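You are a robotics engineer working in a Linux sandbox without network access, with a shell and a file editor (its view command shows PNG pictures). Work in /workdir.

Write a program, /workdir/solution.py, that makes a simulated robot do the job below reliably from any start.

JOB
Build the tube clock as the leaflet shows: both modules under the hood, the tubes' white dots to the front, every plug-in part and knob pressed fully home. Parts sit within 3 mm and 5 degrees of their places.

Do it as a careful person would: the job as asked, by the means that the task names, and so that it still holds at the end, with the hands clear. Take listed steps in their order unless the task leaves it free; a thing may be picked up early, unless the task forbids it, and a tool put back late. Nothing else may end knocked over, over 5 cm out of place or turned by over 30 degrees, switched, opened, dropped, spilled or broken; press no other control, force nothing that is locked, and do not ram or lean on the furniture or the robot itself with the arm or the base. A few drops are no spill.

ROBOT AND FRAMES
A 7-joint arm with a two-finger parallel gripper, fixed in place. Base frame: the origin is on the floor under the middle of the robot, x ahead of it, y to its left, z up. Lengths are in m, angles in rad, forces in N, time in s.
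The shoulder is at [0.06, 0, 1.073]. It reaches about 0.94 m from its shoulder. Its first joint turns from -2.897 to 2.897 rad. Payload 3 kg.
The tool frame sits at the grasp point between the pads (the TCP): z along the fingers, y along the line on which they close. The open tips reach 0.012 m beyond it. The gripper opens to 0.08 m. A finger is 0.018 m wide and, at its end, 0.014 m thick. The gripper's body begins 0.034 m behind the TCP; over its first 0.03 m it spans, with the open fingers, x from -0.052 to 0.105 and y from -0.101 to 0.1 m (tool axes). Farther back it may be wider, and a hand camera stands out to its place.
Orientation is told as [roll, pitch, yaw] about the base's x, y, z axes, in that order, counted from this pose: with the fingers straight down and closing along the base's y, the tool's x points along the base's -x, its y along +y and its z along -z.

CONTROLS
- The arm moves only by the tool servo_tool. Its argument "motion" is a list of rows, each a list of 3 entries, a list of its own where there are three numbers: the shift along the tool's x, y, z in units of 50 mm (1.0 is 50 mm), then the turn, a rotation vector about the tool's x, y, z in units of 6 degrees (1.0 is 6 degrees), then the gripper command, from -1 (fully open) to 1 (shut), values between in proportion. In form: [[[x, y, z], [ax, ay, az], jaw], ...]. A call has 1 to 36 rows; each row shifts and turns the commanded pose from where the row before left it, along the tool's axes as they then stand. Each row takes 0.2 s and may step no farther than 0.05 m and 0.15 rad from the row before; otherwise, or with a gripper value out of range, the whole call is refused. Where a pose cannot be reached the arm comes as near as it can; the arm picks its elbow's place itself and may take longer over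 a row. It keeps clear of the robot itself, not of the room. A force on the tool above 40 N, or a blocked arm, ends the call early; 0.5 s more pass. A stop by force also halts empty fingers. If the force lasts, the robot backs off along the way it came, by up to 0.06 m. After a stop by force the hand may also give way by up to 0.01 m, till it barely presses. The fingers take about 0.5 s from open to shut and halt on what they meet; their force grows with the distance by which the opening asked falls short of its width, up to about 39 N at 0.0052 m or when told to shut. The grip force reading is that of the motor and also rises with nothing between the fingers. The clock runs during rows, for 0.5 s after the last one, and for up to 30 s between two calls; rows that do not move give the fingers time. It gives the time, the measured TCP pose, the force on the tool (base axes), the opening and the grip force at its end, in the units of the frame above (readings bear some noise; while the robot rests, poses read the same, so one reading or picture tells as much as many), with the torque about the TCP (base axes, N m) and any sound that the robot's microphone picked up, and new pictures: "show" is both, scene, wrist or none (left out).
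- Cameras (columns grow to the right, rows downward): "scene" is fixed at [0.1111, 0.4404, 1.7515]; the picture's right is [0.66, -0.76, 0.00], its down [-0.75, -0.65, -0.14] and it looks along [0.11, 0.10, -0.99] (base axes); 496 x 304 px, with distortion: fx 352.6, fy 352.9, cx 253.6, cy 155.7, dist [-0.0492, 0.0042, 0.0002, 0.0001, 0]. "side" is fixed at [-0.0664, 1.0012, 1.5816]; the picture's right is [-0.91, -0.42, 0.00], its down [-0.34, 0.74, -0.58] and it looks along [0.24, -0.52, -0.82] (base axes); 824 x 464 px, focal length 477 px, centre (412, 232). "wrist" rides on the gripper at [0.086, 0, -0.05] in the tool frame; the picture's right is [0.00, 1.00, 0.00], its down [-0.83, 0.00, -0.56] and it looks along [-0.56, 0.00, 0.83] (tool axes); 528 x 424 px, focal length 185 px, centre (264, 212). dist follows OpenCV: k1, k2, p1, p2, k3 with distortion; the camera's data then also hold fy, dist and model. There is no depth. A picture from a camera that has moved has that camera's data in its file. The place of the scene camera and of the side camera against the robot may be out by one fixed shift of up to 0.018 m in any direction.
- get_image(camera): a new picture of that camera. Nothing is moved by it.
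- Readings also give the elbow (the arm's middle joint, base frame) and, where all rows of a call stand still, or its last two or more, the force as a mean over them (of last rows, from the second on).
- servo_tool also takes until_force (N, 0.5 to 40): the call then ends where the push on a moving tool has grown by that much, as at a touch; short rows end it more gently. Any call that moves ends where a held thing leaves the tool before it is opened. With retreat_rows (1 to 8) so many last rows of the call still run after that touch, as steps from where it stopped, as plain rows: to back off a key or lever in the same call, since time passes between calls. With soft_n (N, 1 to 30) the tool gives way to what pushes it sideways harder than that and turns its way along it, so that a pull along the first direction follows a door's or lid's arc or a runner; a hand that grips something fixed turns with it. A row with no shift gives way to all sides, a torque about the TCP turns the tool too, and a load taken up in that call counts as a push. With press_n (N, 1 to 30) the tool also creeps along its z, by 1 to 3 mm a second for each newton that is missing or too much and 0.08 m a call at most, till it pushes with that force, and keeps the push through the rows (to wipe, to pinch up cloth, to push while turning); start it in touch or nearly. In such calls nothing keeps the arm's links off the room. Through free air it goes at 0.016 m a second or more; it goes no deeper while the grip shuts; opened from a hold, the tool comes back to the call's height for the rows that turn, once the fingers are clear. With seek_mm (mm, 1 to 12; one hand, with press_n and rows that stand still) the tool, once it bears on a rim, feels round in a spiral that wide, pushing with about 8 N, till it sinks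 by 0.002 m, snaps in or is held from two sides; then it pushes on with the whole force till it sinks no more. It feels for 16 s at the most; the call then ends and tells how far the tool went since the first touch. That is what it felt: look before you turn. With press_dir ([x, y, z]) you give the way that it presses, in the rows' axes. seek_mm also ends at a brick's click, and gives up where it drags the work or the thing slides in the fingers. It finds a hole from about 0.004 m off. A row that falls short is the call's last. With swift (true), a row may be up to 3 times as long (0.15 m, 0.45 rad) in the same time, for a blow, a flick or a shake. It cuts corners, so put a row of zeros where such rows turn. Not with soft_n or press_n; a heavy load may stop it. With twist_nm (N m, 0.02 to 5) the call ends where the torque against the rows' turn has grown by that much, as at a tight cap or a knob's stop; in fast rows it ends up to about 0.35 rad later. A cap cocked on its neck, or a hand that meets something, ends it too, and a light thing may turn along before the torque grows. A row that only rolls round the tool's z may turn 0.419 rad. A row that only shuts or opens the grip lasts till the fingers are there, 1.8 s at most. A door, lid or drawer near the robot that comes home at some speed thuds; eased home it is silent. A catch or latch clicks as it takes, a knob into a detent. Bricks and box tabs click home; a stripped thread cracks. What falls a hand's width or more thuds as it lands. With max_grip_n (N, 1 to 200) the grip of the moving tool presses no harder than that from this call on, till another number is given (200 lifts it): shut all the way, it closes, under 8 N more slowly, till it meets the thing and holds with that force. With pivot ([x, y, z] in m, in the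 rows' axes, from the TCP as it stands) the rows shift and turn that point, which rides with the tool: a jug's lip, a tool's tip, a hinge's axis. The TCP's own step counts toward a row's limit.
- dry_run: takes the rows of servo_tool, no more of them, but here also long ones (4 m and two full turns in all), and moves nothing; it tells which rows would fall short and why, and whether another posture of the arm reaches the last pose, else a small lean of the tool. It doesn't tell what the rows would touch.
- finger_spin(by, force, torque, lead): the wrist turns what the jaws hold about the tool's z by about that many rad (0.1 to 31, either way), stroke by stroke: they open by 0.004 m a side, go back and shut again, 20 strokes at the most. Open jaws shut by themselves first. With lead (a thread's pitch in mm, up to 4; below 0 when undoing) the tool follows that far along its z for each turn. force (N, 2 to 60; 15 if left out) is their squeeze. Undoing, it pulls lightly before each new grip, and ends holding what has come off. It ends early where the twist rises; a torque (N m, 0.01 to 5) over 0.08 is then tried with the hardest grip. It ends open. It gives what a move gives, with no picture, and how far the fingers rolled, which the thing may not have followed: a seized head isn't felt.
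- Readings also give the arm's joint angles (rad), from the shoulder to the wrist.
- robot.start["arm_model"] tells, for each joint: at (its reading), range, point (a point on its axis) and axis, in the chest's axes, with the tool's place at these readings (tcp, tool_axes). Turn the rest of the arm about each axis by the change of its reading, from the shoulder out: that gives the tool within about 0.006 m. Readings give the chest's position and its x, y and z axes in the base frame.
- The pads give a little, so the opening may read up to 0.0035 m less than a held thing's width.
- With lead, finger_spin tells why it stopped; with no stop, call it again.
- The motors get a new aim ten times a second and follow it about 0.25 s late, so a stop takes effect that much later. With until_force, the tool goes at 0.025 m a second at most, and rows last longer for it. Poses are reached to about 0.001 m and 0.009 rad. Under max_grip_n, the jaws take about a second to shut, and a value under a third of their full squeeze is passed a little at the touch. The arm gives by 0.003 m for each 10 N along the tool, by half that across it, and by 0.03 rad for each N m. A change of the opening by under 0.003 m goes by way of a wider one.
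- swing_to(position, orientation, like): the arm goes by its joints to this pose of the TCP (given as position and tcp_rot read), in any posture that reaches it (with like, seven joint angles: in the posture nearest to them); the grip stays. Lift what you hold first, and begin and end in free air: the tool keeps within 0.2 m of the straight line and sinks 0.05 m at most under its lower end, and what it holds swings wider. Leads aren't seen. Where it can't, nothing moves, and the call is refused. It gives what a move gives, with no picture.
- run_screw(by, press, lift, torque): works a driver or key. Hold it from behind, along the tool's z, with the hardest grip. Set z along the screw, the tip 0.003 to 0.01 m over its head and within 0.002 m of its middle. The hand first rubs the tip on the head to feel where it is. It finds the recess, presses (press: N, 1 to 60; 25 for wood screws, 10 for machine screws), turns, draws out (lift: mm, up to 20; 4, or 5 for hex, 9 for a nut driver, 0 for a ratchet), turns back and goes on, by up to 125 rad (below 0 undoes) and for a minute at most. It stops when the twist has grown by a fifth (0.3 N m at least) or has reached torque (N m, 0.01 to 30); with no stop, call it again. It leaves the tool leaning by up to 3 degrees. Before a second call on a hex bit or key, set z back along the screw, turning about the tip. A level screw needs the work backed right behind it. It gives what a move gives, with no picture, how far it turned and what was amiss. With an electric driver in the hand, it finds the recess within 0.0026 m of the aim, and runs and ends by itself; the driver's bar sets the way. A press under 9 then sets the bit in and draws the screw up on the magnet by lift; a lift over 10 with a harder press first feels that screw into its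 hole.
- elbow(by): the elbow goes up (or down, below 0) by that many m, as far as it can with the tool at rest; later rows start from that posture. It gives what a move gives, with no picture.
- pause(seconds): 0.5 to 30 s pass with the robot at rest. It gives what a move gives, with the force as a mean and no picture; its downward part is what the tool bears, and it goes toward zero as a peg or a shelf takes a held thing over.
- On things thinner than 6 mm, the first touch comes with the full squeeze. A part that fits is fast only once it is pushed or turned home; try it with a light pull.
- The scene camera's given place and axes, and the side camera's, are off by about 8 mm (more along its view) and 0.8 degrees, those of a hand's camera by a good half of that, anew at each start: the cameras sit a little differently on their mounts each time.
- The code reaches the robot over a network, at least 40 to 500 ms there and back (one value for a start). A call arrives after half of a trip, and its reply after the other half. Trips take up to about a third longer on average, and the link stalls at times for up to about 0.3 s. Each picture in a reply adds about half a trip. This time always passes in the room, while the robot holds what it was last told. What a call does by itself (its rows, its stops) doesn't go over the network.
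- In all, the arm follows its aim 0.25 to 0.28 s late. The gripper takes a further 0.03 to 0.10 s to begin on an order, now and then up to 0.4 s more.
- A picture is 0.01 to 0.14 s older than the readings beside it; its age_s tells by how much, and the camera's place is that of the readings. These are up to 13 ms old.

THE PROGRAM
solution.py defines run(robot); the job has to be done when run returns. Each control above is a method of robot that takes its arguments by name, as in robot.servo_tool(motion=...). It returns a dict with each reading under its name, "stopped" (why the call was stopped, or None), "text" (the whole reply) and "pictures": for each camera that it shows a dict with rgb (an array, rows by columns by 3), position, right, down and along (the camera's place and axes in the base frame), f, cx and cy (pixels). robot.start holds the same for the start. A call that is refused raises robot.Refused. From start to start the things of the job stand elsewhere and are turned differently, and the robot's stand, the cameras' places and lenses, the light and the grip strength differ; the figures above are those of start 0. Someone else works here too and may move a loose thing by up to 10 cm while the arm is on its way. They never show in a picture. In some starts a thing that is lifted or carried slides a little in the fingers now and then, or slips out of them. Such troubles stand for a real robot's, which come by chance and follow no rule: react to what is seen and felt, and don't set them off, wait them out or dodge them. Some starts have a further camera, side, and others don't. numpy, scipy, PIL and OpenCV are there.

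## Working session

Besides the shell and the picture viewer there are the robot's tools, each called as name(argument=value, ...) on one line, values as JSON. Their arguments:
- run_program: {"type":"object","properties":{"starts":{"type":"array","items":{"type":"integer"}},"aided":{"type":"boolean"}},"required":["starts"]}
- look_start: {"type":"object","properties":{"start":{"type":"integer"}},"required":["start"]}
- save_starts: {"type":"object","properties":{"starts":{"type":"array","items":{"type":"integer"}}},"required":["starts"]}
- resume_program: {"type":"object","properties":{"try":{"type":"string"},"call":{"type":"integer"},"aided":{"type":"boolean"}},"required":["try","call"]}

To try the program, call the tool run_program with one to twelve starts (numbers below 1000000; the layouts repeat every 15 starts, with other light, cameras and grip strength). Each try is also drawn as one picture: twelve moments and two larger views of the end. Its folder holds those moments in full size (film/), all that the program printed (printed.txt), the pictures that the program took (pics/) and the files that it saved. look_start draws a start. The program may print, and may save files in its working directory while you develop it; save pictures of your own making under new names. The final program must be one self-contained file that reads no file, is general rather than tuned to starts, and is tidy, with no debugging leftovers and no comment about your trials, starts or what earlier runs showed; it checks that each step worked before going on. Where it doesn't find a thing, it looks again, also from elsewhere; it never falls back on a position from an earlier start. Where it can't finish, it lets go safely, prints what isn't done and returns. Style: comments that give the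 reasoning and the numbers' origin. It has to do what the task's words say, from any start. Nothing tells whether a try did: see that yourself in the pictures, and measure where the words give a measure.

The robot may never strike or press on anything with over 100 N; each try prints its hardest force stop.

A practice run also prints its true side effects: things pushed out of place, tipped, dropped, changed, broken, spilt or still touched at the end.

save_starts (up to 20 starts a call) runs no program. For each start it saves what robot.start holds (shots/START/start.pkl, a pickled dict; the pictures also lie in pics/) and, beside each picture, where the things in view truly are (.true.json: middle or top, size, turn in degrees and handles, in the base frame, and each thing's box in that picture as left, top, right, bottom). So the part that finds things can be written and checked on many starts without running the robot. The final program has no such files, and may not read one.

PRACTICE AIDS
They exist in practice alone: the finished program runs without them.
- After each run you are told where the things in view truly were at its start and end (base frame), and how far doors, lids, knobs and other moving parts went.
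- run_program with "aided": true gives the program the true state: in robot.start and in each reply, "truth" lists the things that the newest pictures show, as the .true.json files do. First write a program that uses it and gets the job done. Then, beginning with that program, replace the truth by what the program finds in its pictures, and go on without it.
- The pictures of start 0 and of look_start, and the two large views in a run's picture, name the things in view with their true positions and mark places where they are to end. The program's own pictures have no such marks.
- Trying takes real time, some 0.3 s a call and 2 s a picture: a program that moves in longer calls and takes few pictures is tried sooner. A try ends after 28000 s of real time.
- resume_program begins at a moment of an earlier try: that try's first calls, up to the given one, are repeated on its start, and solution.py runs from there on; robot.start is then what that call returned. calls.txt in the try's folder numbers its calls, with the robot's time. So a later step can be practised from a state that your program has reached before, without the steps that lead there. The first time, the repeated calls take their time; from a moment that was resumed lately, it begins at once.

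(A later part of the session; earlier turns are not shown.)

View /workdir/pics/a.png

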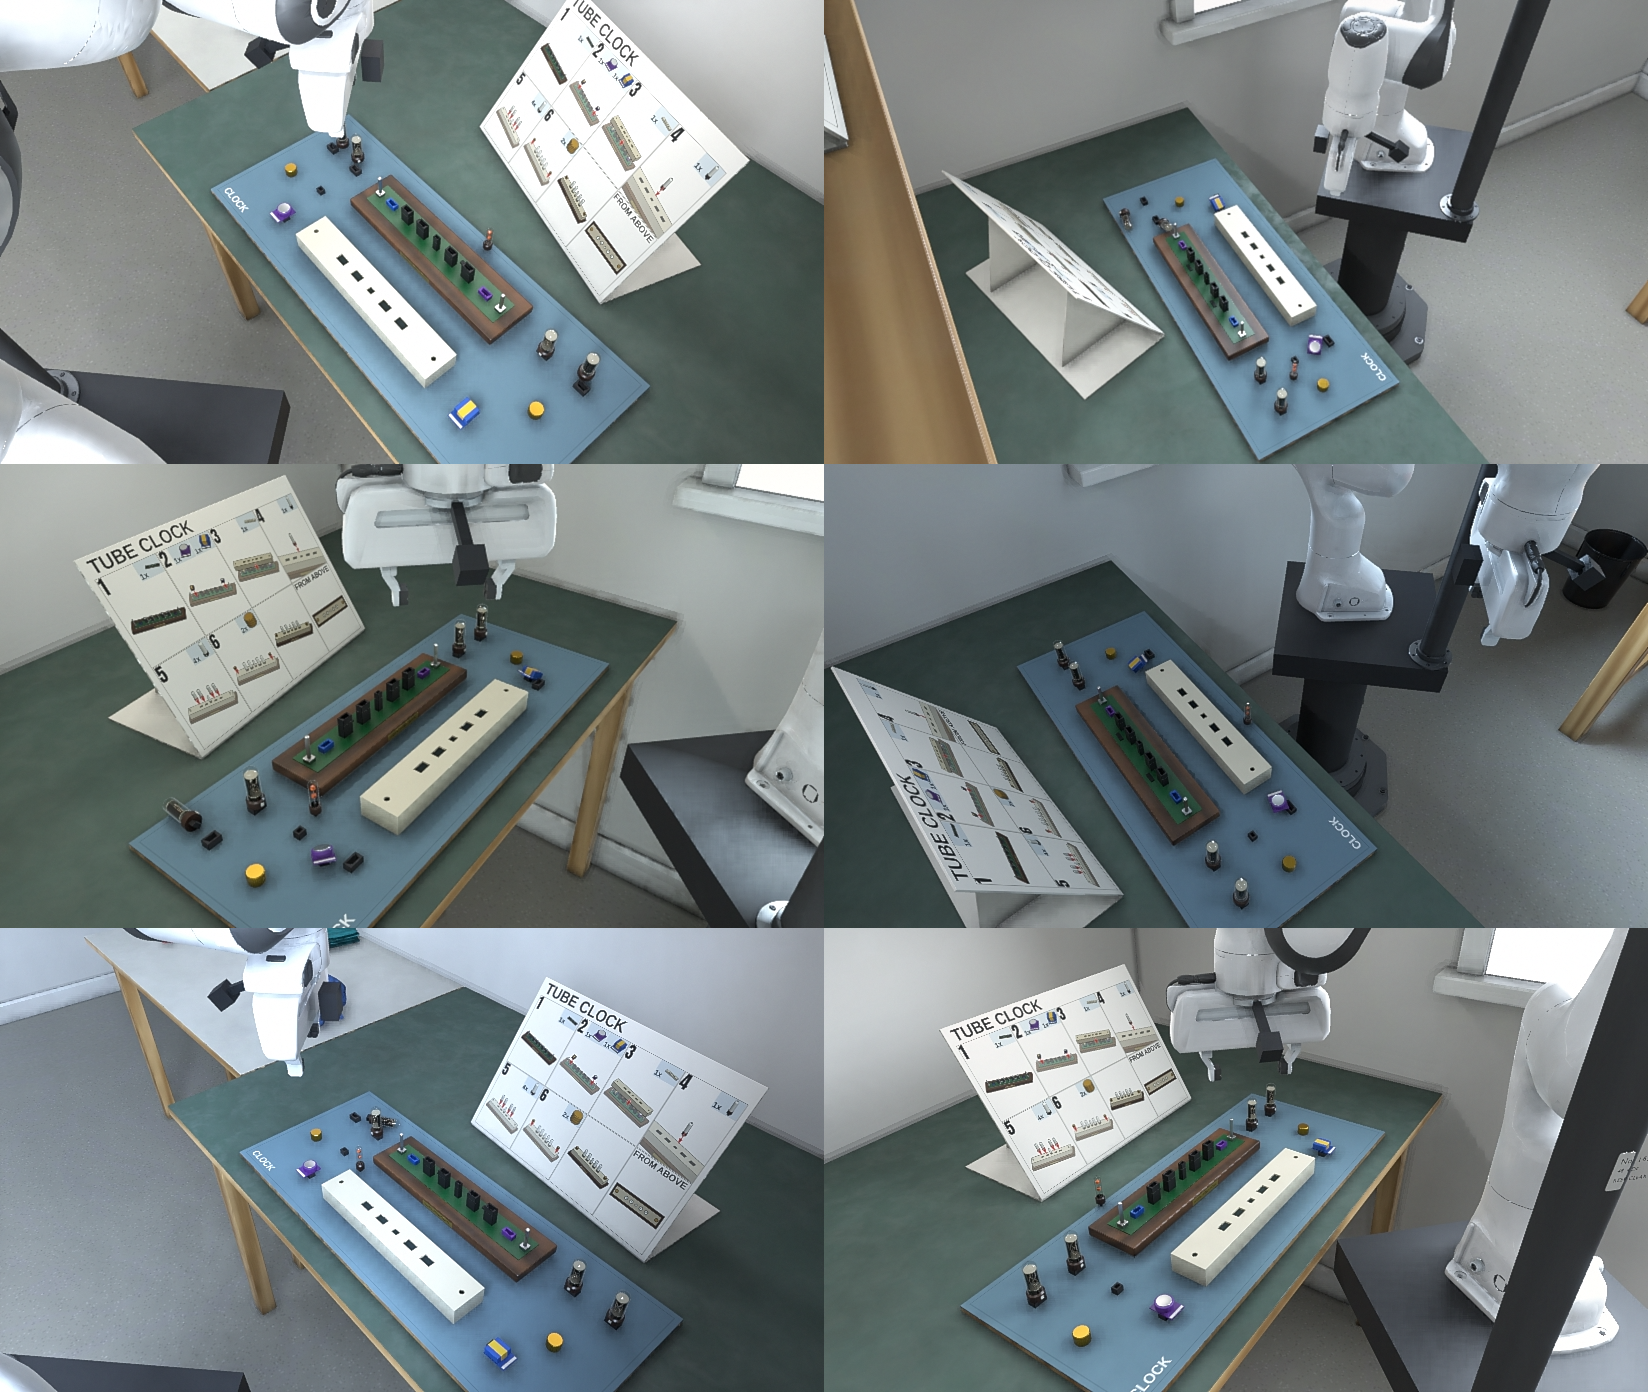

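View /workdir/pics/b.png

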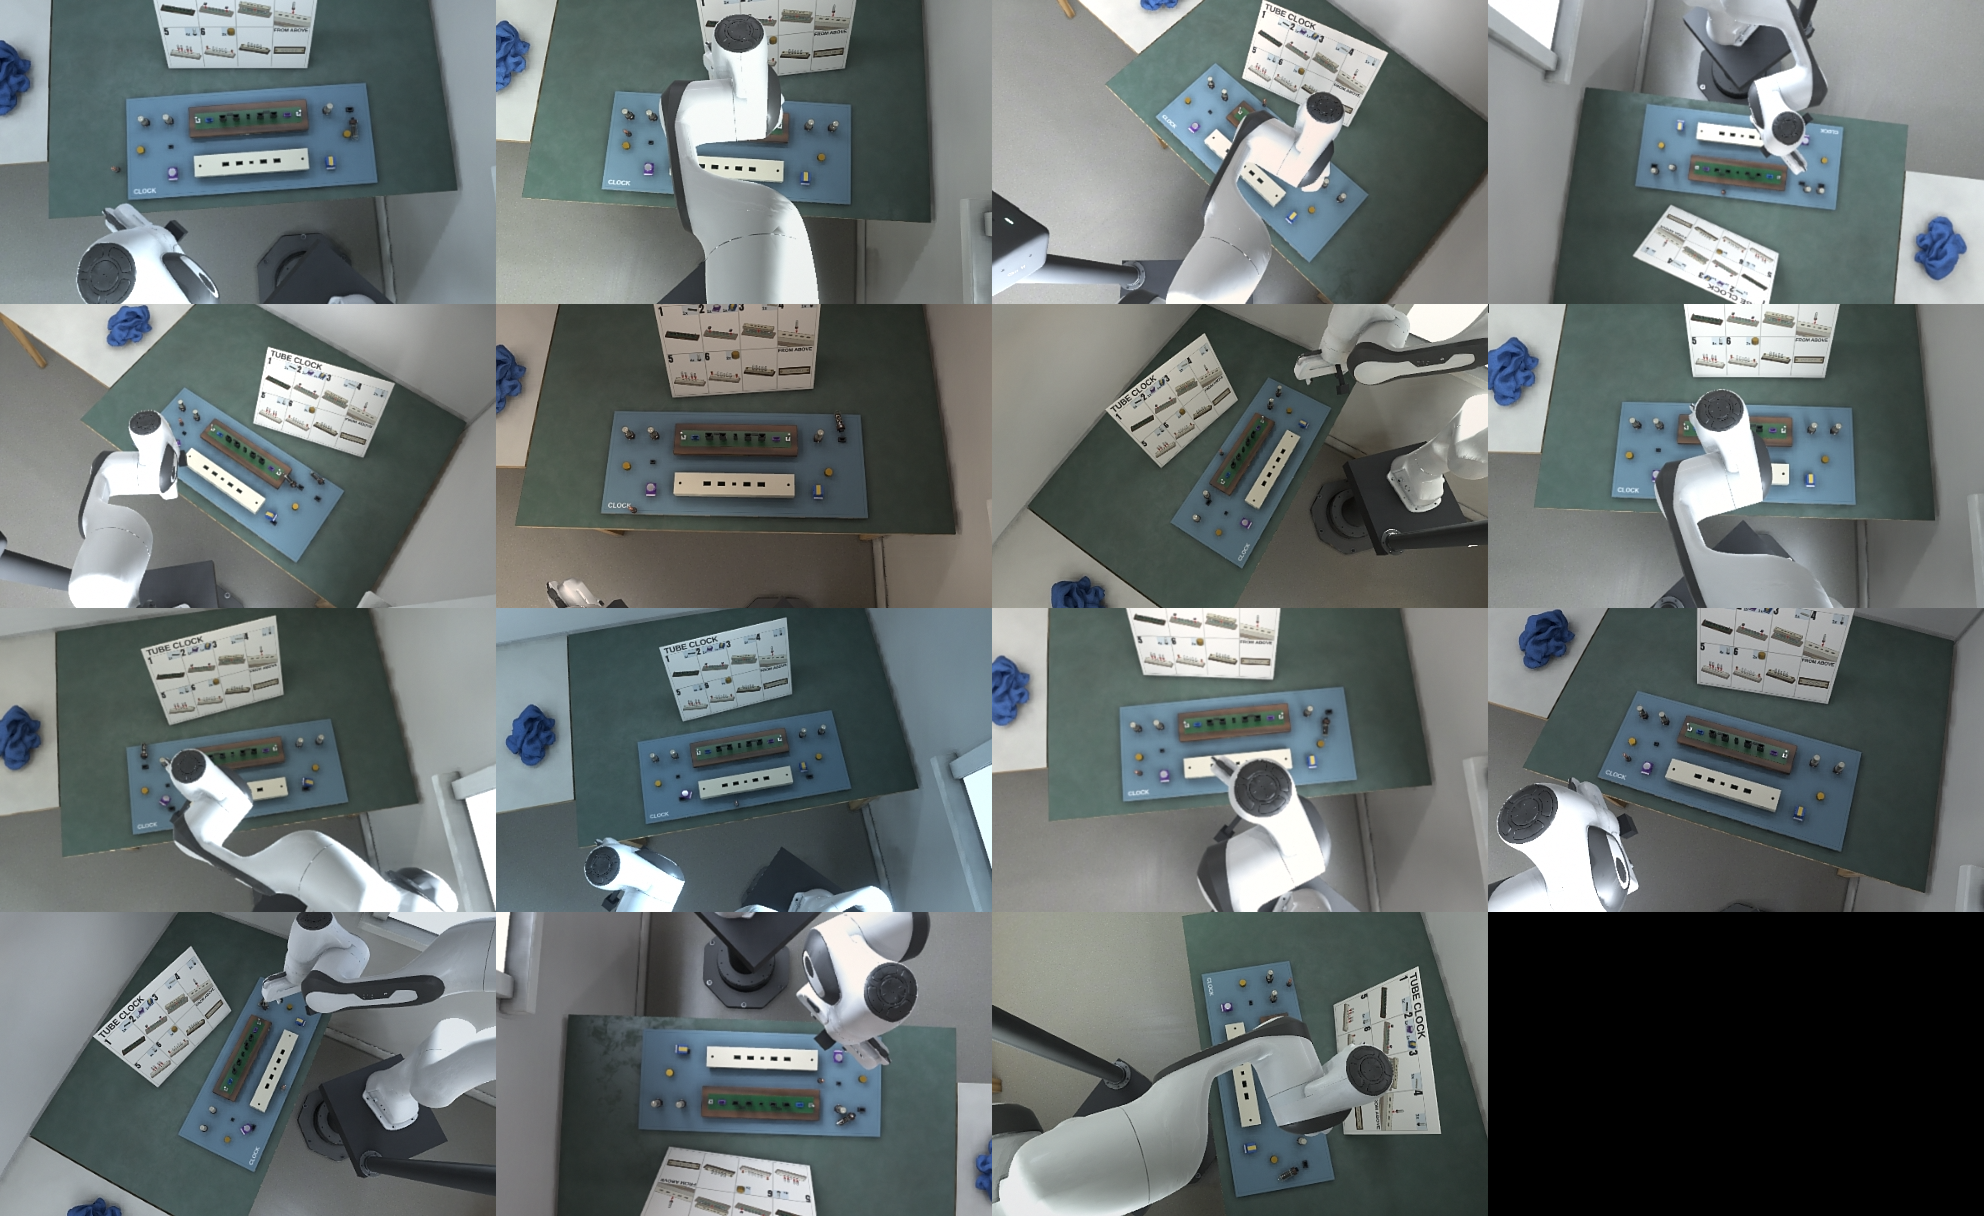

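save_starts(starts=[15,16,19,23,30,34,1004,1013,50008,77777,123456,999999])

```text
shots/15: start.pkl, pics/000_scene.true.json, pics/000_wrist.true.json, pics/000_side.true.json
shots/16: start.pkl, pics/000_scene.true.json, pics/000_wrist.true.json, pics/000_side.true.json
shots/19: start.pkl, pics/000_scene.true.json, pics/000_wrist.true.json, pics/000_side.true.json
shots/23: start.pkl, pics/000_scene.true.json, pics/000_wrist.true.json, pics/000_side.true.json
shots/30: start.pkl, pics/000_scene.true.json, pics/000_wrist.true.json, pics/000_side.true.json
shots/34: start.pkl, pics/000_scene.true.json, pics/000_wrist.true.json, pics/000_side.true.json
shots/1004: start.pkl, pics/000_scene.true.json, pics/000_wrist.true.json, pics/000_side.true.json
shots/1013: start.pkl, pics/000_scene.true.json, pics/000_wrist.true.json, pics/000_side.true.json
shots/50008: start.pkl, pics/000_scene.true.json, pics/000_wrist.true.json, pics/000_side.true.json
shots/77777: start.pkl, pics/000_scene.true.json, pics/000_wrist.true.json, pics/000_side.true.json
shots/123456: start.pkl, pics/000_scene.true.json, pics/000_wrist.true.json, pics/000_side.true.json
shots/999999: start.pkl, pics/000_scene.true.json, pics/000_wrist.true.json, pics/000_side.true.json
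```

```bash
cd /workdir; cat > summ.py <<'E'
import pickle,json,sys,glob,numpy as np,os
for i in map(int,sys.argv[1:]):
    s=pickle.load(open(f'shots/{i}/start.pkl','rb'))
    seen={}
    for f in sorted(glob.glob(f'shots/{i}/pics/*.true.json')):
        for t in json.load(open(f))['things']:
            seen[(t['name'],tuple(t['centre']))]=t
    h=[t for t in seen.values() if t['name']=='clock hood'][0]
    a=np.radians(h['yaw']); R=np.array([[np.cos(a),np.sin(a)],[-np.sin(a),np.cos(a)]])
    o=np.array(h['centre'][:2])+R.T@[0,0.07]
    out=[]
    for k,t in sorted(seen.items()):
        if t['name'] in('clock hood','clock base','clock board'): continue
        p=R@(np.array(t['centre'][:2])-o)*1000
        if t['yaw']==-45 and t['tilt']==0 and i!=1: continue
        out.append(f"{t['name'].split()[0]}({p[0]:.0f},{p[1]:.0f},{t['centre'][2]*1000-750:.0f} y{t['yaw']+45:.0f} t{t['tilt']})")
    print(i,i%15,o.round(3),h['yaw'],len(s['pictures']),s['position'],' '.join(out))
E
python3 summ.py 0 15 30 1 16 2 3 4 19 34 5 6 7 8 23 9 10 11 12 13 14 1004 1013 50008 77777 123456 999999
```

```text
0 0 [0.247 0.558] -45.0 3 [-0.0492, 0.4977, 1.0929] brass(-316,-10,8 y18 t0) brass(282,-4,8 y-58 t0) colon(-388,-61,19 y25 t0) number(304,9,11 y199 t93)
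15 0 [0.247 0.558] -45.0 3 [0.2048, 0.3255, 1.0216] brass(-316,-10,8 y18 t0) brass(282,-4,8 y-58 t0) colon(-388,-61,19 y25 t0) number(304,9,11 y199 t93)
30 0 [0.247 0.558] -45.0 3 [0.3781, 0.4128, 1.0468] brass(-316,-10,8 y18 t0) brass(282,-4,8 y-58 t0) clock(-15,320,123 y-4 t0) colon(-388,-61,19 y25 t0) number(304,9,11 y199 t93)
1 1 [0.318 0.417] -45.0 3 [0.373, 0.4157, 1.0398] blue(225,-86,12 y0 t0) brass(-300,-21,8 y0 t0) brass(270,-21,8 y0 t0) clock(118,325,123 y10 t0) colon(-296,15,29 y-44 t0) number(-300,70,36 y0 t0) number(-230,69,36 y0 t0) number(230,69,36 y0 t0) number(300,70,36 y0 t0) purple(-225,-86,12 y0 t0)
16 1 [0.318 0.417] -45.0 3 [0.0848, 0.4035, 1.011] colon(-296,15,29 y-44 t0)
2 2 [0.247 0.558] -45.0 3 [0.3481, 0.4384, 1.098] brass(-317,-30,8 y-24 t0) brass(256,-22,8 y115 t0) colon(-110,146,29 y-131 t0)
3 3 [0.318 0.417] -45.0 3 [0.2318, 0.476, 1.0573] brass(283,-5,8 y92 t0) colon(42,134,29 y-108 t0) number(-294,88,34 y-123 t0) number(-247,88,34 y63 t0) number(290,88,34 y165 t0)
4 4 [0.282 0.523] -45.0 3 [0.1032, 0.4366, 1.0205] blue(208,-73,10 y92 t30) brass(254,0,8 y40 t0) colon(-258,17,29 y53 t0) number(187,64,24 y200 t58) number(256,131,11 y76 t93) purple(-222,-54,10 y52 t30)
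19 4 [0.282 0.523] -45.0 3 [0.2075, 0.431, 1.0555] blue(208,-73,10 y92 t30) brass(254,0,8 y40 t0) colon(-258,17,29 y53 t0) number(187,64,24 y200 t58) number(256,131,11 y76 t93) purple(-222,-54,10 y52 t30)
34 4 [0.282 0.523] -45.0 3 [0.3785, 0.3059, 1.0629] blue(208,-73,10 y92 t30) brass(254,0,8 y40 t0) colon(-258,17,29 y53 t0) number(187,64,24 y200 t58) number(256,131,11 y76 t93) purple(-222,-54,10 y52 t30)
5 5 [0.318 0.558] -45.0 3 [-0.0991, 0.4199, 1.0331] brass(255,-28,8 y43 t0) colon(-266,-142,29 y-82 t0) number(293,124,11 y10 t93)
6 6 [0.247 0.558] -45.0 3 [0.3585, 0.327, 1.0428] brass(252,-6,8 y173 t0) colon(-48,129,29 y-120 t0) number(-212,87,34 y116 t0)
7 7 [0.282 0.381] -45.0 3 [0.2321, 0.3363, 1.0021] brass(-314,-25,8 y31 t0) clock(66,342,123 y1 t0) colon(-105,144,29 y51 t0)
8 8 [0.212 0.523] -45.0 3 [0.0781, 0.5074, 1.0461] blue(233,-65,10 y-104 t30) brass(-305,-13,8 y9 t0) colon(-194,3,29 y186 t0) number(-298,129,11 y-9 t93) purple(-243,-57,10 y-38 t30)
23 8 [0.212 0.523] -45.0 3 [-0.1945, 0.4818, 1.0658] blue(233,-65,10 y-104 t30) brass(-305,-13,8 y9 t0) colon(-194,3,29 y186 t0) number(-298,129,11 y-9 t93) purple(-243,-57,10 y-38 t30)
9 9 [0.318 0.487] -45.0 3 [-0.1135, 0.4697, 1.0954] blue(208,-52,10 y-5 t30) colon(-43,-137,29 y-108 t0) purple(-208,-74,11 y70 t9)
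10 10 [0.318 0.487] -45.0 3 [0.2084, 0.3325, 1.0731] brass(258,-31,8 y-48 t0) colon(-301,-69,29 y-18 t0) number(281,16,11 y-16 t93)
11 11 [0.282 0.593] -45.0 3 [-0.0129, 0.4611, 1.0484] colon(-289,-75,29 y-84 t0)
12 12 [0.318 0.417] -45.0 3 [0.4017, 0.2719, 1.0266] colon(-52,-127,29 y-44 t0) number(250,89,11 y71 t93) purple(-240,-65,10 y-122 t0)
13 13 [0.388 0.487] -45.0 3 [0.2186, 0.5035, 1.0603] blue(238,-89,13 y88 t8) colon(-173,-11,29 y83 t0) number(-250,102,11 y-58 t93)
14 14 [0.212 0.452] -45.0 3 [0.3569, 0.4309, 1.058] clock(40,330,123 y-8 t0) colon(-272,129,29 y49 t0) number(319,13,11 y13 t93)
1004 14 [0.212 0.452] -45.0 3 [0.3685, 0.4216, 1.0334] clock(40,330,123 y-8 t0) colon(-272,129,29 y49 t0) number(319,13,11 y13 t93)
1013 8 [0.212 0.523] -45.0 3 [-0.0075, 0.4687, 1.0547] blue(233,-65,10 y-104 t30) brass(-305,-13,8 y9 t0) colon(-194,3,29 y186 t0) number(-298,129,11 y-9 t93) purple(-243,-57,10 y-38 t30)
50008 13 [0.388 0.487] -45.0 3 [0.2679, 0.4177, 1.0615] blue(238,-89,13 y88 t8) colon(-173,-11,29 y83 t0) number(-250,102,11 y-58 t93)
77777 2 [0.247 0.558] -45.0 3 [-0.1223, 0.3687, 1.1044] brass(-317,-30,8 y-24 t0) brass(256,-22,8 y115 t0) colon(-110,146,29 y-131 t0)
123456 6 [0.247 0.558] -45.0 3 [0.3122, 0.4063, 1.0278] brass(252,-6,8 y173 t0) colon(-48,129,29 y-120 t0) number(-212,87,34 y116 t0)
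999999 9 [0.318 0.487] -45.0 3 [0.406, 0.2339, 1.0947] blue(208,-52,10 y-5 t30) colon(-43,-137,29 y-108 t0) purple(-208,-74,11 y70 t9)
```

```bash
mkdir -p /workdir/dev; cd /workdir; cat > dev/exlib.py <<'E'
import numpy as np, pickle, time
from scipy.spatial.transform import Rotation as Rot
R0=np.diag([-1.,1.,-1.])
def rot_of(rpy): return Rot.from_euler('xyz',rpy).as_matrix()@R0
def rpy_of(R): return Rot.from_matrix(R@R0).as_euler('xyz')
def Rz(a): return Rot.from_rotvec([0,0,a]).as_matrix()
def Ry(a): return Rot.from_rotvec([0,a,0]).as_matrix()
def Rx(a): return Rot.from_rotvec([a,0,0]).as_matrix()
D=np.radians
class Arm:
    def __init__(s,robot):
        s.r=robot; s.jaw=-1; s.take(robot.start); s.log=[]
    def take(s,rep):
        s.rep=rep; s.p=np.array(rep['position'],float); s.R=rot_of(rep['tcp_rot']); return rep
    def rows(s,p,R,step=0.045,p0=None,R0_=None):
        p0=s.p if p0 is None else p0; Ra=s.R if R0_ is None else R0_
        rv=Rot.from_matrix(Ra.T@R).as_rotvec()
        n=max(1,int(np.ceil(max(np.linalg.norm(p-p0)/step,np.linalg.norm(rv)/0.14))))
        out=[]
        for i in range(n):
            Ri=Ra@Rot.from_rotvec(rv*i/n).as_matrix()
            out.append([(Ri.T@(p-p0)/n/0.05).tolist(),(rv/n/D(6)).tolist(),s.jaw])
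        return out
    def go(s,p,R=None,show=None,step=0.045,**k):
        R=s.R if R is None else R
        rows=s.rows(np.array(p,float),R,step)
        while rows:
            kw=dict(k)
            if show and len(rows)<=36: kw['show']=show
            s.take(s.r.servo_tool(motion=rows[:36],**kw)); rows=rows[36:]
            if s.rep['stopped']: break
        print('go err mm',((s.p-p)*1000).round(1),'rot',np.degrees(Rot.from_matrix(R.T@s.R).as_rotvec()).round(2),'q',s.rep['joint angles'],'F',s.rep['contact_force'],'t',s.rep['time_s'],s.rep['stopped'])
        return s.rep
    def snap(s,tag=''):
        rep=s.r.get_image(camera='wrist')
        s.log.append(dict(tag=tag,p=s.p.copy(),R=s.R.copy(),pic=rep['pictures']['wrist'],truth=rep.get('truth'),gap=s.rep['finger_gap']))
        return rep
    def look(s,target,yaw,dist,elev,tag=''):
        # camera axis through target, elev = angle of the axis below the horizon
        R=Rz(yaw)@Ry(elev-D(55.8))@R0
        along=R@np.array([-0.562,0,0.827])
        c=np.array(target)-along*dist
        s.go(c-R@np.array([0.086,0,-0.05]),R)
        return s.snap(tag)
    def save(s,name='log.pkl'): pickle.dump(s.log,open(name,'wb'))
E
cat > dev/ex1.py <<'E'
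def run(robot):
    a=Arm(robot)
    T=robot.start['truth']
    h=[t for t in T if t['name']=='clock hood'][0]
    M=Rz(D(h['yaw'])); o=np.array(h['centre'])+M@[0,0.07,0]; o[2]=0.75
    W=lambda u,v,z:o+M@np.array([u,v,z])/1000
    a.go(W(0,0,280),Rz(D(45))@R0)
    rep=a.snap('over'); print(rep.keys()); print(rep['text'])
    L=[t for t in T if t['name']=='clock leaflet'][0]
    ML=Rz(D(L['yaw'])); c=np.array(L['centre'])
    for du in(-0.1,0.1):
        for dz in (0.04,-0.05):
            a.look(c+ML@[du,-0.03+dz*0.6,dz],D(L['yaw']+90),0.17,D(30),'leaf')
    a.go(W(0,0,200),Rz(D(45))@R0)
    for u in(-110,0,110):
        a.look(W(u,60,30),D(45),0.13,D(90),'base')
    for u in(-110,0,110):
        a.look(W(u,60,30),D(45),0.15,D(45),'base')
    a.go(W(0,0,200),Rz(D(45))@R0)
    a.look(W(225,-86,10),D(45),0.10,D(90),'blue')
    a.look(W(225,-86,10),D(45),0.11,D(40),'blue')
    a.go(W(250,0,200),Rz(D(45))@R0)
    a.look(W(265,70,35),D(45),0.14,D(25),'tubes')
    a.go(W(250,0,200),Rz(D(45))@R0)
    a.look(W(-225,-86,10),D(45),0.11,D(40),'purple')
    a.go(W(-250,0,200),Rz(D(45))@R0)
    a.look(W(-296,15,25),D(45),0.13,D(25),'lamp')
    a.go(W(-250,0,200),Rz(D(45))@R0)
    a.save()
E
cat dev/exlib.py dev/ex1.py > solution.py
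```

```text
(no output)
```

run_program(starts=[1], aided=true)

```text
start 1: the program ran to its end; ended at 44 s after 38 calls; force stops 1, the hardest at 40 N; side effects: none; picture: runs/003_start1/film.png
truly, at the start (base frame, m): clock hood middle [0.269, 0.368, 0.766], turned -45.0 degrees; blue power module middle [0.417, 0.198, 0.762], turned -45.0 degrees; purple timer module middle [0.099, 0.516, 0.762], turned -45.0 degrees; number tube middle [0.156, 0.679, 0.786], turned -45.0 degrees; number tube middle [0.205, 0.629, 0.786], turned -45.0 degrees; number tube middle [0.53, 0.304, 0.786], turned -45.0 degrees; number tube middle [0.58, 0.255, 0.786], turned -45.0 degrees; colon lamp middle [0.12, 0.637, 0.779], turned -89.0 degrees; brass knob middle [0.092, 0.615, 0.758], turned -45.0 degrees; brass knob middle [0.495, 0.212, 0.758], turned -45.0 degrees; clock base middle [0.361, 0.46, 0.783], turned -45.0 degrees; clock board middle [0.318, 0.417, 0.75], turned -45.0 degrees; clock leaflet middle [0.632, 0.564, 0.873], turned -35.0 degrees
truly, at the end (base frame, m): clock hood middle [0.269, 0.368, 0.766], turned -46.0 degrees; blue power module middle [0.417, 0.198, 0.762], turned -45.0 degrees; purple timer module middle [0.099, 0.516, 0.762], turned -45.0 degrees; number tube middle [0.156, 0.679, 0.786], turned -45.0 degrees; number tube middle [0.205, 0.629, 0.786], turned -45.0 degrees; number tube middle [0.53, 0.304, 0.786], turned -45.0 degrees; number tube middle [0.58, 0.255, 0.786], turned -45.0 degrees; colon lamp middle [0.12, 0.637, 0.779], turned -89.0 degrees; brass knob middle [0.092, 0.615, 0.758], turned -45.0 degrees; brass knob middle [0.495, 0.212, 0.758], turned -45.0 degrees; clock base middle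 [0.361, 0.46, 0.783], turned -45.0 degrees; clock board middle [0.318, 0.417, 0.75], turned -45.0 degrees
 [0.424, 0.607, 0.204, 1.827, 0.176, 0.298, -0.55] F [0.2, 0.1, 0.4] t 9.4 None
go err mm [ 0.6 -1.6  1.9] rot [-0.23  0.   -0.21] q [0.836, 0.002, 0.178, 2.405, 0.003, 0.731, 0.222] F [0.0, 0.4, -0.4] t 11.9 None
go err mm [ 0.2 -0.5  0.5] rot [ 0.25  0.01 -0.03] q [0.976, 0.918, 0.171, 1.3, 0.047, 1.501, 0.316] F [0.4, 0.4, -0.7] t 14.3 None
go err mm [-2.5  0.7 -1.9] rot [-0.17  0.01  0.26] q [0.852, 0.827, 0.126, 1.463, 0.01, 1.445, 0.18] F [0.6, -0.9, -0.1] t 16.6 None
go err mm [0.7 0.3 0.2] rot [-0.07  0.01 -0.31] q [0.731, 0.798, 0.072, 1.501, -0.044, 1.442, 0.024] F [-0.6, 0.8, -0.3] t 18.1 None
go err mm [-1.   0.4 -0.7] rot [-0.02  0.2  -0.09] q [1.115, 0.372, 0.061, 2.26, -0.269, 0.349, 0.632] F [0.2, -0.2, 0.0] t 20.3 None
go err mm [ 0.  -1.2  0. ] rot [-0.18  0.03 -0.03] q [0.897, 0.3, 0.08, 2.391, -0.206, 0.271, 0.379] F [0.0, 0.0, -0.1] t 21.9 None
go err mm [-0.4  0.6  0.6] rot [0.32 0.03 0.19] q [0.67, 0.278, 0.106, 2.433, -0.126, 0.246, 0.106] F [-0.2, 0.7, -0.2] t 23.4 None
go err mm [ 0.7 -0.7  1.4] rot [ 0.17 -0.23 -0.21] q [0.775, 0.005, 0.241, 2.405, -0.009, 0.728, 0.232] F [0.2, 0.1, -0.1] t 25.2 None
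go err mm [-17.3  25.   22.7] rot [-0.92 -4.   -0.31] q [0.623, 0.483, 0.0, 2.161, -0.077, 1.023, -0.106] F [0.1, 0.1, 0.1] t 27.4 stopped in row 7: the force on the tool passed its limit at 40 N (the readings are from after the stop); the commanded pose is now the measured one
go err mm [-1.   0.1 -0.2] rot [ 0.55 -0.42 -0.09] q [0.15, 0.281, 0.346, 2.789, 0.093, -0.187, -0.408] F [0.7, -0.6, -0.1] t 29.6 None
go err mm [2.4 1.5 1.4] rot [-0.    0.4   0.08] q [0.199, 0.035, 0.307, 2.365, -0.019, 0.75, -0.264] F [0.5, 0.4, 0.1] t 31.3 None
go err mm [-1.2 -0.  -1.8] rot [-0.05 -0.2  -0.08] q [-0.148, 0.469, 0.66, 2.517, 0.284, -0.278, -0.7] F [0.0, 0.6, 0.5] t 32.9 None
go err mm [ 1.1 -0.2 -1. ] rot [-0.11  0.11  0.02] q [0.332, 0.031, 0.173, 2.377, -0.005, 0.737, -0.278] F [-0.4, -0.4, -1.0] t 35.4 None
go err mm [-1.3 -0.4  1.3] rot [ 0.01 -0.19  0.02] q [1.243, 0.419, 0.176, 2.337, -0.979, 0.278, 1.543] F [0.2, 0.2, -0.3] t 38.5 None
go err mm [1.9 0.4 1.3] rot [ 0.    0.52 -0.32] q [0.897, 0.349, 0.564, 1.991, -0.234, 0.873, 0.798] F [-0.1, -0.2, -1.2] t 40.2 None
go err mm [ 0.8  0.5 -0.2] rot [-0.18 -0.43  0.36] q [1.417, 0.539, 0.066, 2.046, -1.281, 0.38, 1.864] F [0.7, -0.1, 0.8] t 41.8 None
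go err mm [-0.2 -1.1 -1.8] rot [ 0.29  0.11 -0.09] q [0.927, 0.342, 0.536, 2.002, -0.23, 0.86, 0.803] F [-0.8, -0.5, -0.2] t 43.6 None
```

```bash
cd /workdir; ls runs/003_start1 runs/003_start1/pics | head -40; head -c 1500 runs/003_start1/printed.txt; head -5 runs/003_start1/calls.txt
cat > dev/mont.py <<'E'
import pickle,sys,numpy as np,cv2
def mont(ims,cols,scale=1,name='pics/a.png'):
    ims=[cv2.resize(i,None,fx=scale,fy=scale,interpolation=cv2.INTER_CUBIC) if scale!=1 else i for i in ims]
    h=max(i.shape[0] for i in ims); w=max(i.shape[1] for i in ims)
    rows=(len(ims)+cols-1)//cols
    W=np.zeros((rows*h,cols*w,3),np.uint8)
    for k,i in enumerate(ims): W[k//cols*h:k//cols*h+i.shape[0],k%cols*w:k%cols*w+i.shape[1]]=i
    cv2.imwrite(name,W[...,::-1])
if __name__=='__main__':
    L=pickle.load(open(sys.argv[1],'rb'))
    mont([L[int(i)]['pic']['rgb'] for i in sys.argv[4:]],int(sys.argv[2]),float(sys.argv[3]))
E
python3 dev/mont.py runs/003_start1/log.pkl 2 1.7 1 3 2 4
```

```text
runs/003_start1:
calls.txt
film
film.png
log.pkl
pics
printed.txt
solution.py

runs/003_start1/pics:
000_scene.json
000_scene.png
000_side.json
000_side.png
000_wrist.json
000_wrist.png
002_wrist.json
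002_wrist.png
004_wrist.json
004_wrist.png
007_wrist.json
007_wrist.png
009_wrist.json
009_wrist.png
011_wrist.json
011_wrist.png
015_wrist.json
015_wrist.png
017_wrist.json
017_wrist.png
020_wrist.json
020_wrist.png
022_wrist.json
022_wrist.png
024_wrist.json
024_wrist.png
027_wrist.json
027_wrist.png
030_wrist.json
030_wrist.png
go err mm [0.3 0.4 0.3] rot [ 0.   -0.11  0.02] q [0.967, -0.119, 0.047, 2.32, 0.007, 0.939, 0.225] F [-0.1, 0.3, -0.2] t 1.9 None
dict_keys(['stopped', 'text', 'taken', 'truth', 'pictures'])
taken
go err mm [ 1.5 -0.2 -0.7] rot [-0.1   0.3  -0.21] q [0.843, 0.48, 0.058, 1.77, 0.012, 0.449, -0.086] F [0.6, 0.0, 0.2] t 4.2 None
go err mm [-1.8 -0.1 -0.8] rot [ 0.21 -0.5   0.2 ] q [0.862, 0.496, 0.038, 2.03, 0.056, 0.159, -0.117] F [0.1, -0.1, -0.5] t 5.7 None
go err mm [ 0.8  1.3 -0.1] rot [-0.07  0.48  0.1 ] q [0.504, 0.609, 0.147, 1.552, 0.122, 0.574, -0.442] F [1.0, 0.5, -0.2] t 8.0 None
go err mm [ 0.3  0.3 -0.1] rot [ 0.11 -0.27 -0.  ] q [0.424, 0.607, 0.204, 1.827, 0.176, 0.298, -0.55] F [0.2, 0.1, 0.4] t 9.4 None
go err mm [ 0.6 -1.6  1.9] rot [-0.23  0.   -0.21] q [0.836, 0.002, 0.178, 2.405, 0.003, 0.731, 0.222] F [0.0, 0.4, -0.4] t 11.9 None
go err mm [ 0.2 -0.5  0.5] rot [ 0.25  0.01 -0.03] q [0.976, 0.918, 0.171, 1.3, 0.047, 1.501, 0.316] F [0.4, 0.4, -0.7] t 14.3 None
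go err mm [-2.5  0.7 -1.9] rot [-0.17  0.01  0.26] q [0.852, 0.827, 0.126, 1.463, 0.01, 1.445, 0.18] F [0.6, -0.9, -0.1] t 16.6 None
go err mm [0.7 0.3 0.2] rot [-0.07  0.01 -0.31] q [0.731, 0.798, 0.072, 1.501, -0.044, 1.442, 0.024] F [-0.6, 0.8, -0.3] t 18.1 None
go err mm [-1.   0.4 -0.7] rot [-0.02  0.2  -0.09] q [1.115, 0.372, 0.061, 2.26, -0.269, 0.349, 0.632] F [0.2, -0.2, 0.0] t 20.3 None
go err mm [ 0.  -1.2  0. ] rot [-0.18  0.03 -0.03] q [0.897, 0.3, 0.08, 2.391, -0.206, 0.271, 0.379] F [01 1.9 s servo_tool
2 2.0 s get_image
3 4.2 s servo_tool
4 4.3 s get_image
5 5.7 s servo_tool
```

View /workdir/pics/a.png

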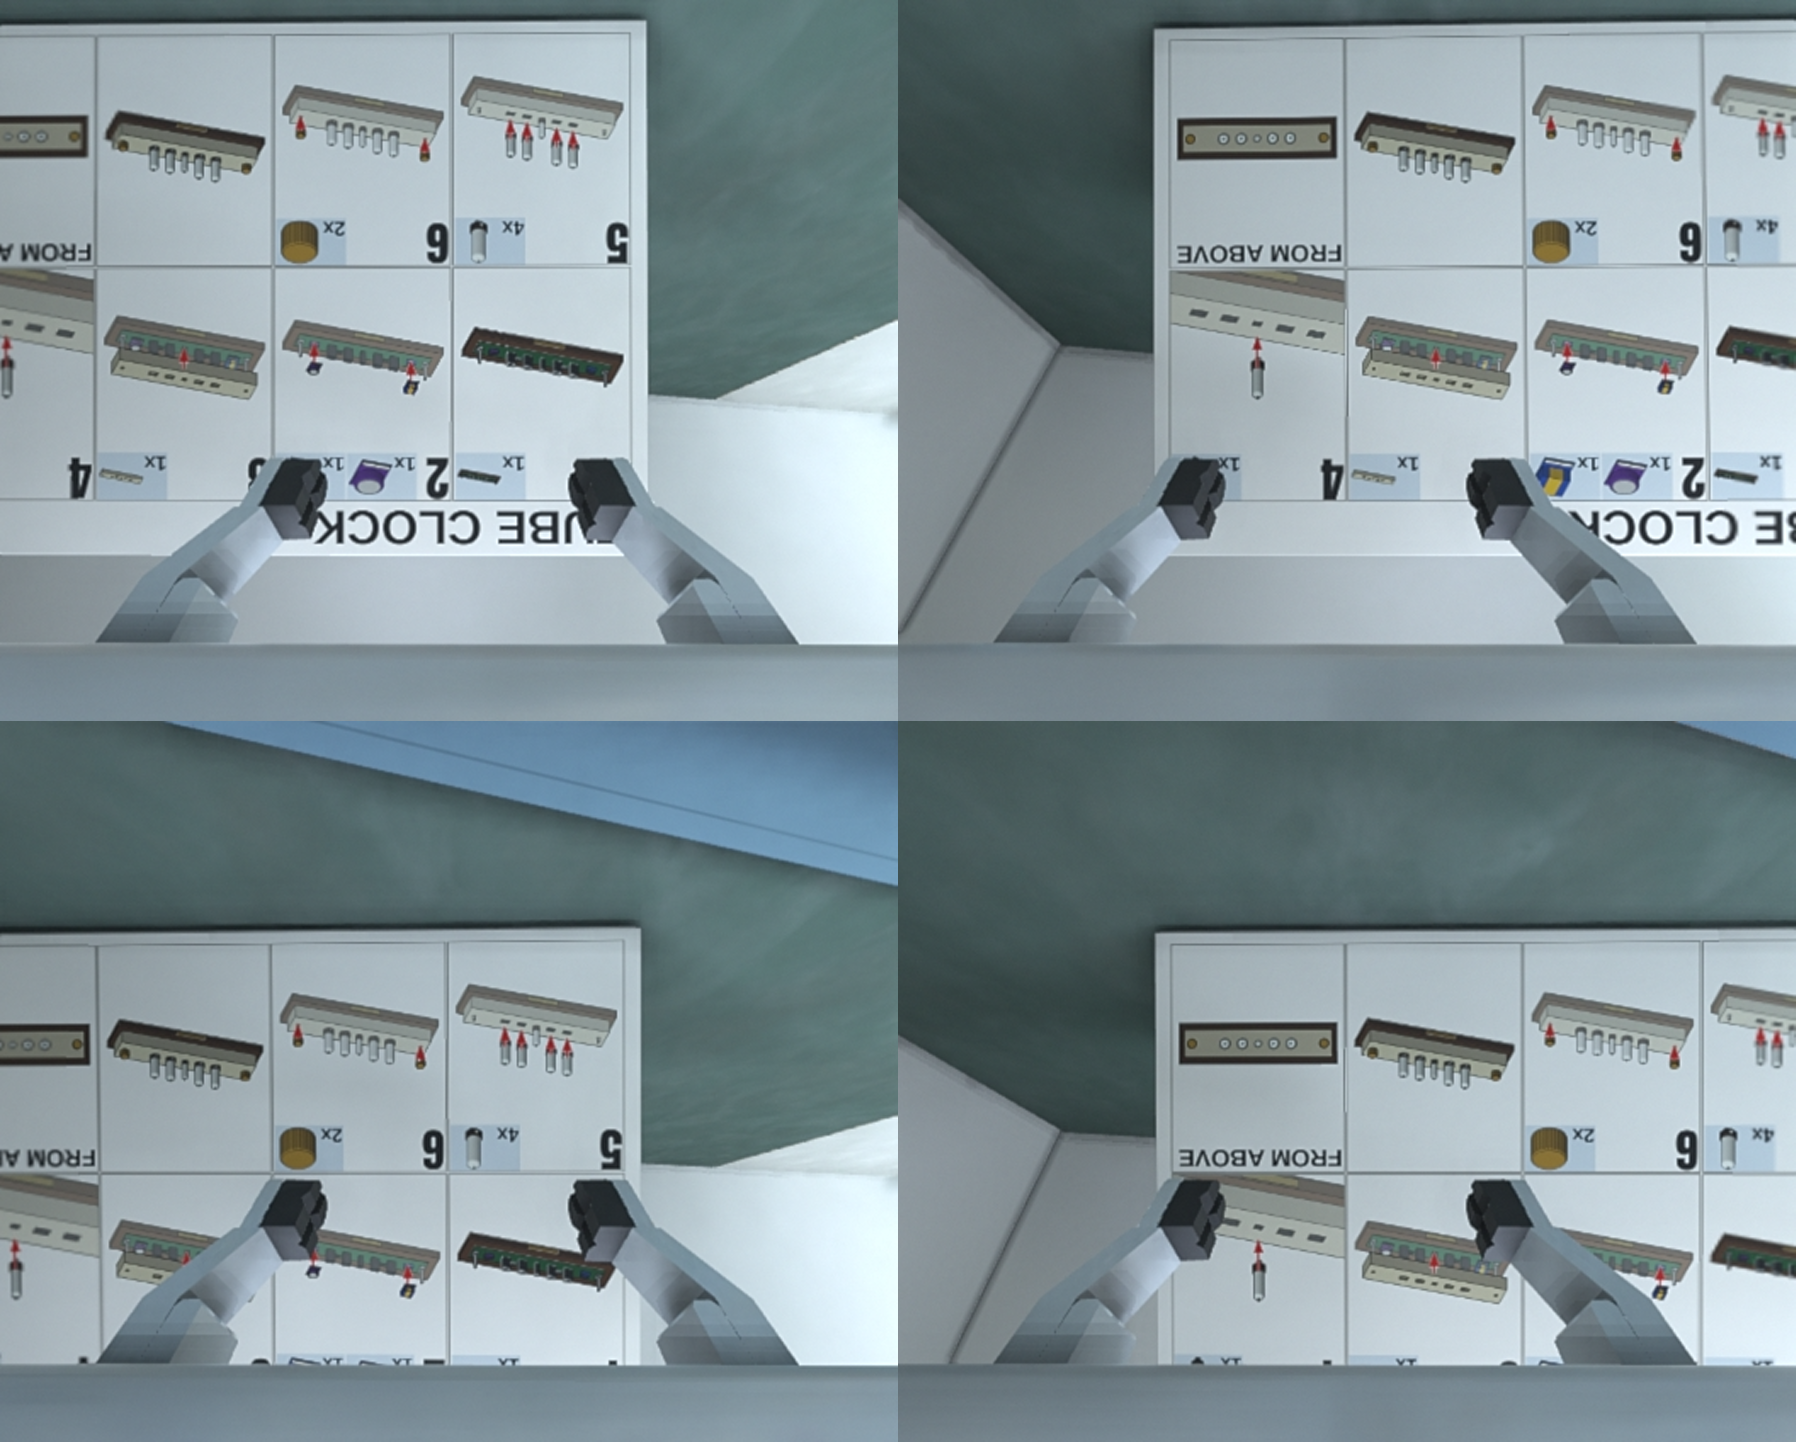

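```bash
cd /workdir; python3 -c "
import sys; sys.path.insert(0,'dev')
from mont import *
L=pickle.load(open('runs/003_start1/log.pkl','rb'))
mont([L[i]['pic']['rgb'][::-1,::-1][130:] for i in (5,7,8,10)],2,1.8)
ims=[L[12]['pic']['rgb'][152:272,204:324],L[14]['pic']['rgb'][152:272,204:324],L[15]['pic']['rgb'][152:272,204:324],L[13]['pic']['rgb'][152:272,154:274],L[13]['pic']['rgb'][152:272,254:374],L[1]['pic']['rgb'][170:260,160:280]]
mont([i[::-1,::-1] for i in ims],3,4.5,'pics/b.png')
"
```

```text
(no output)
```

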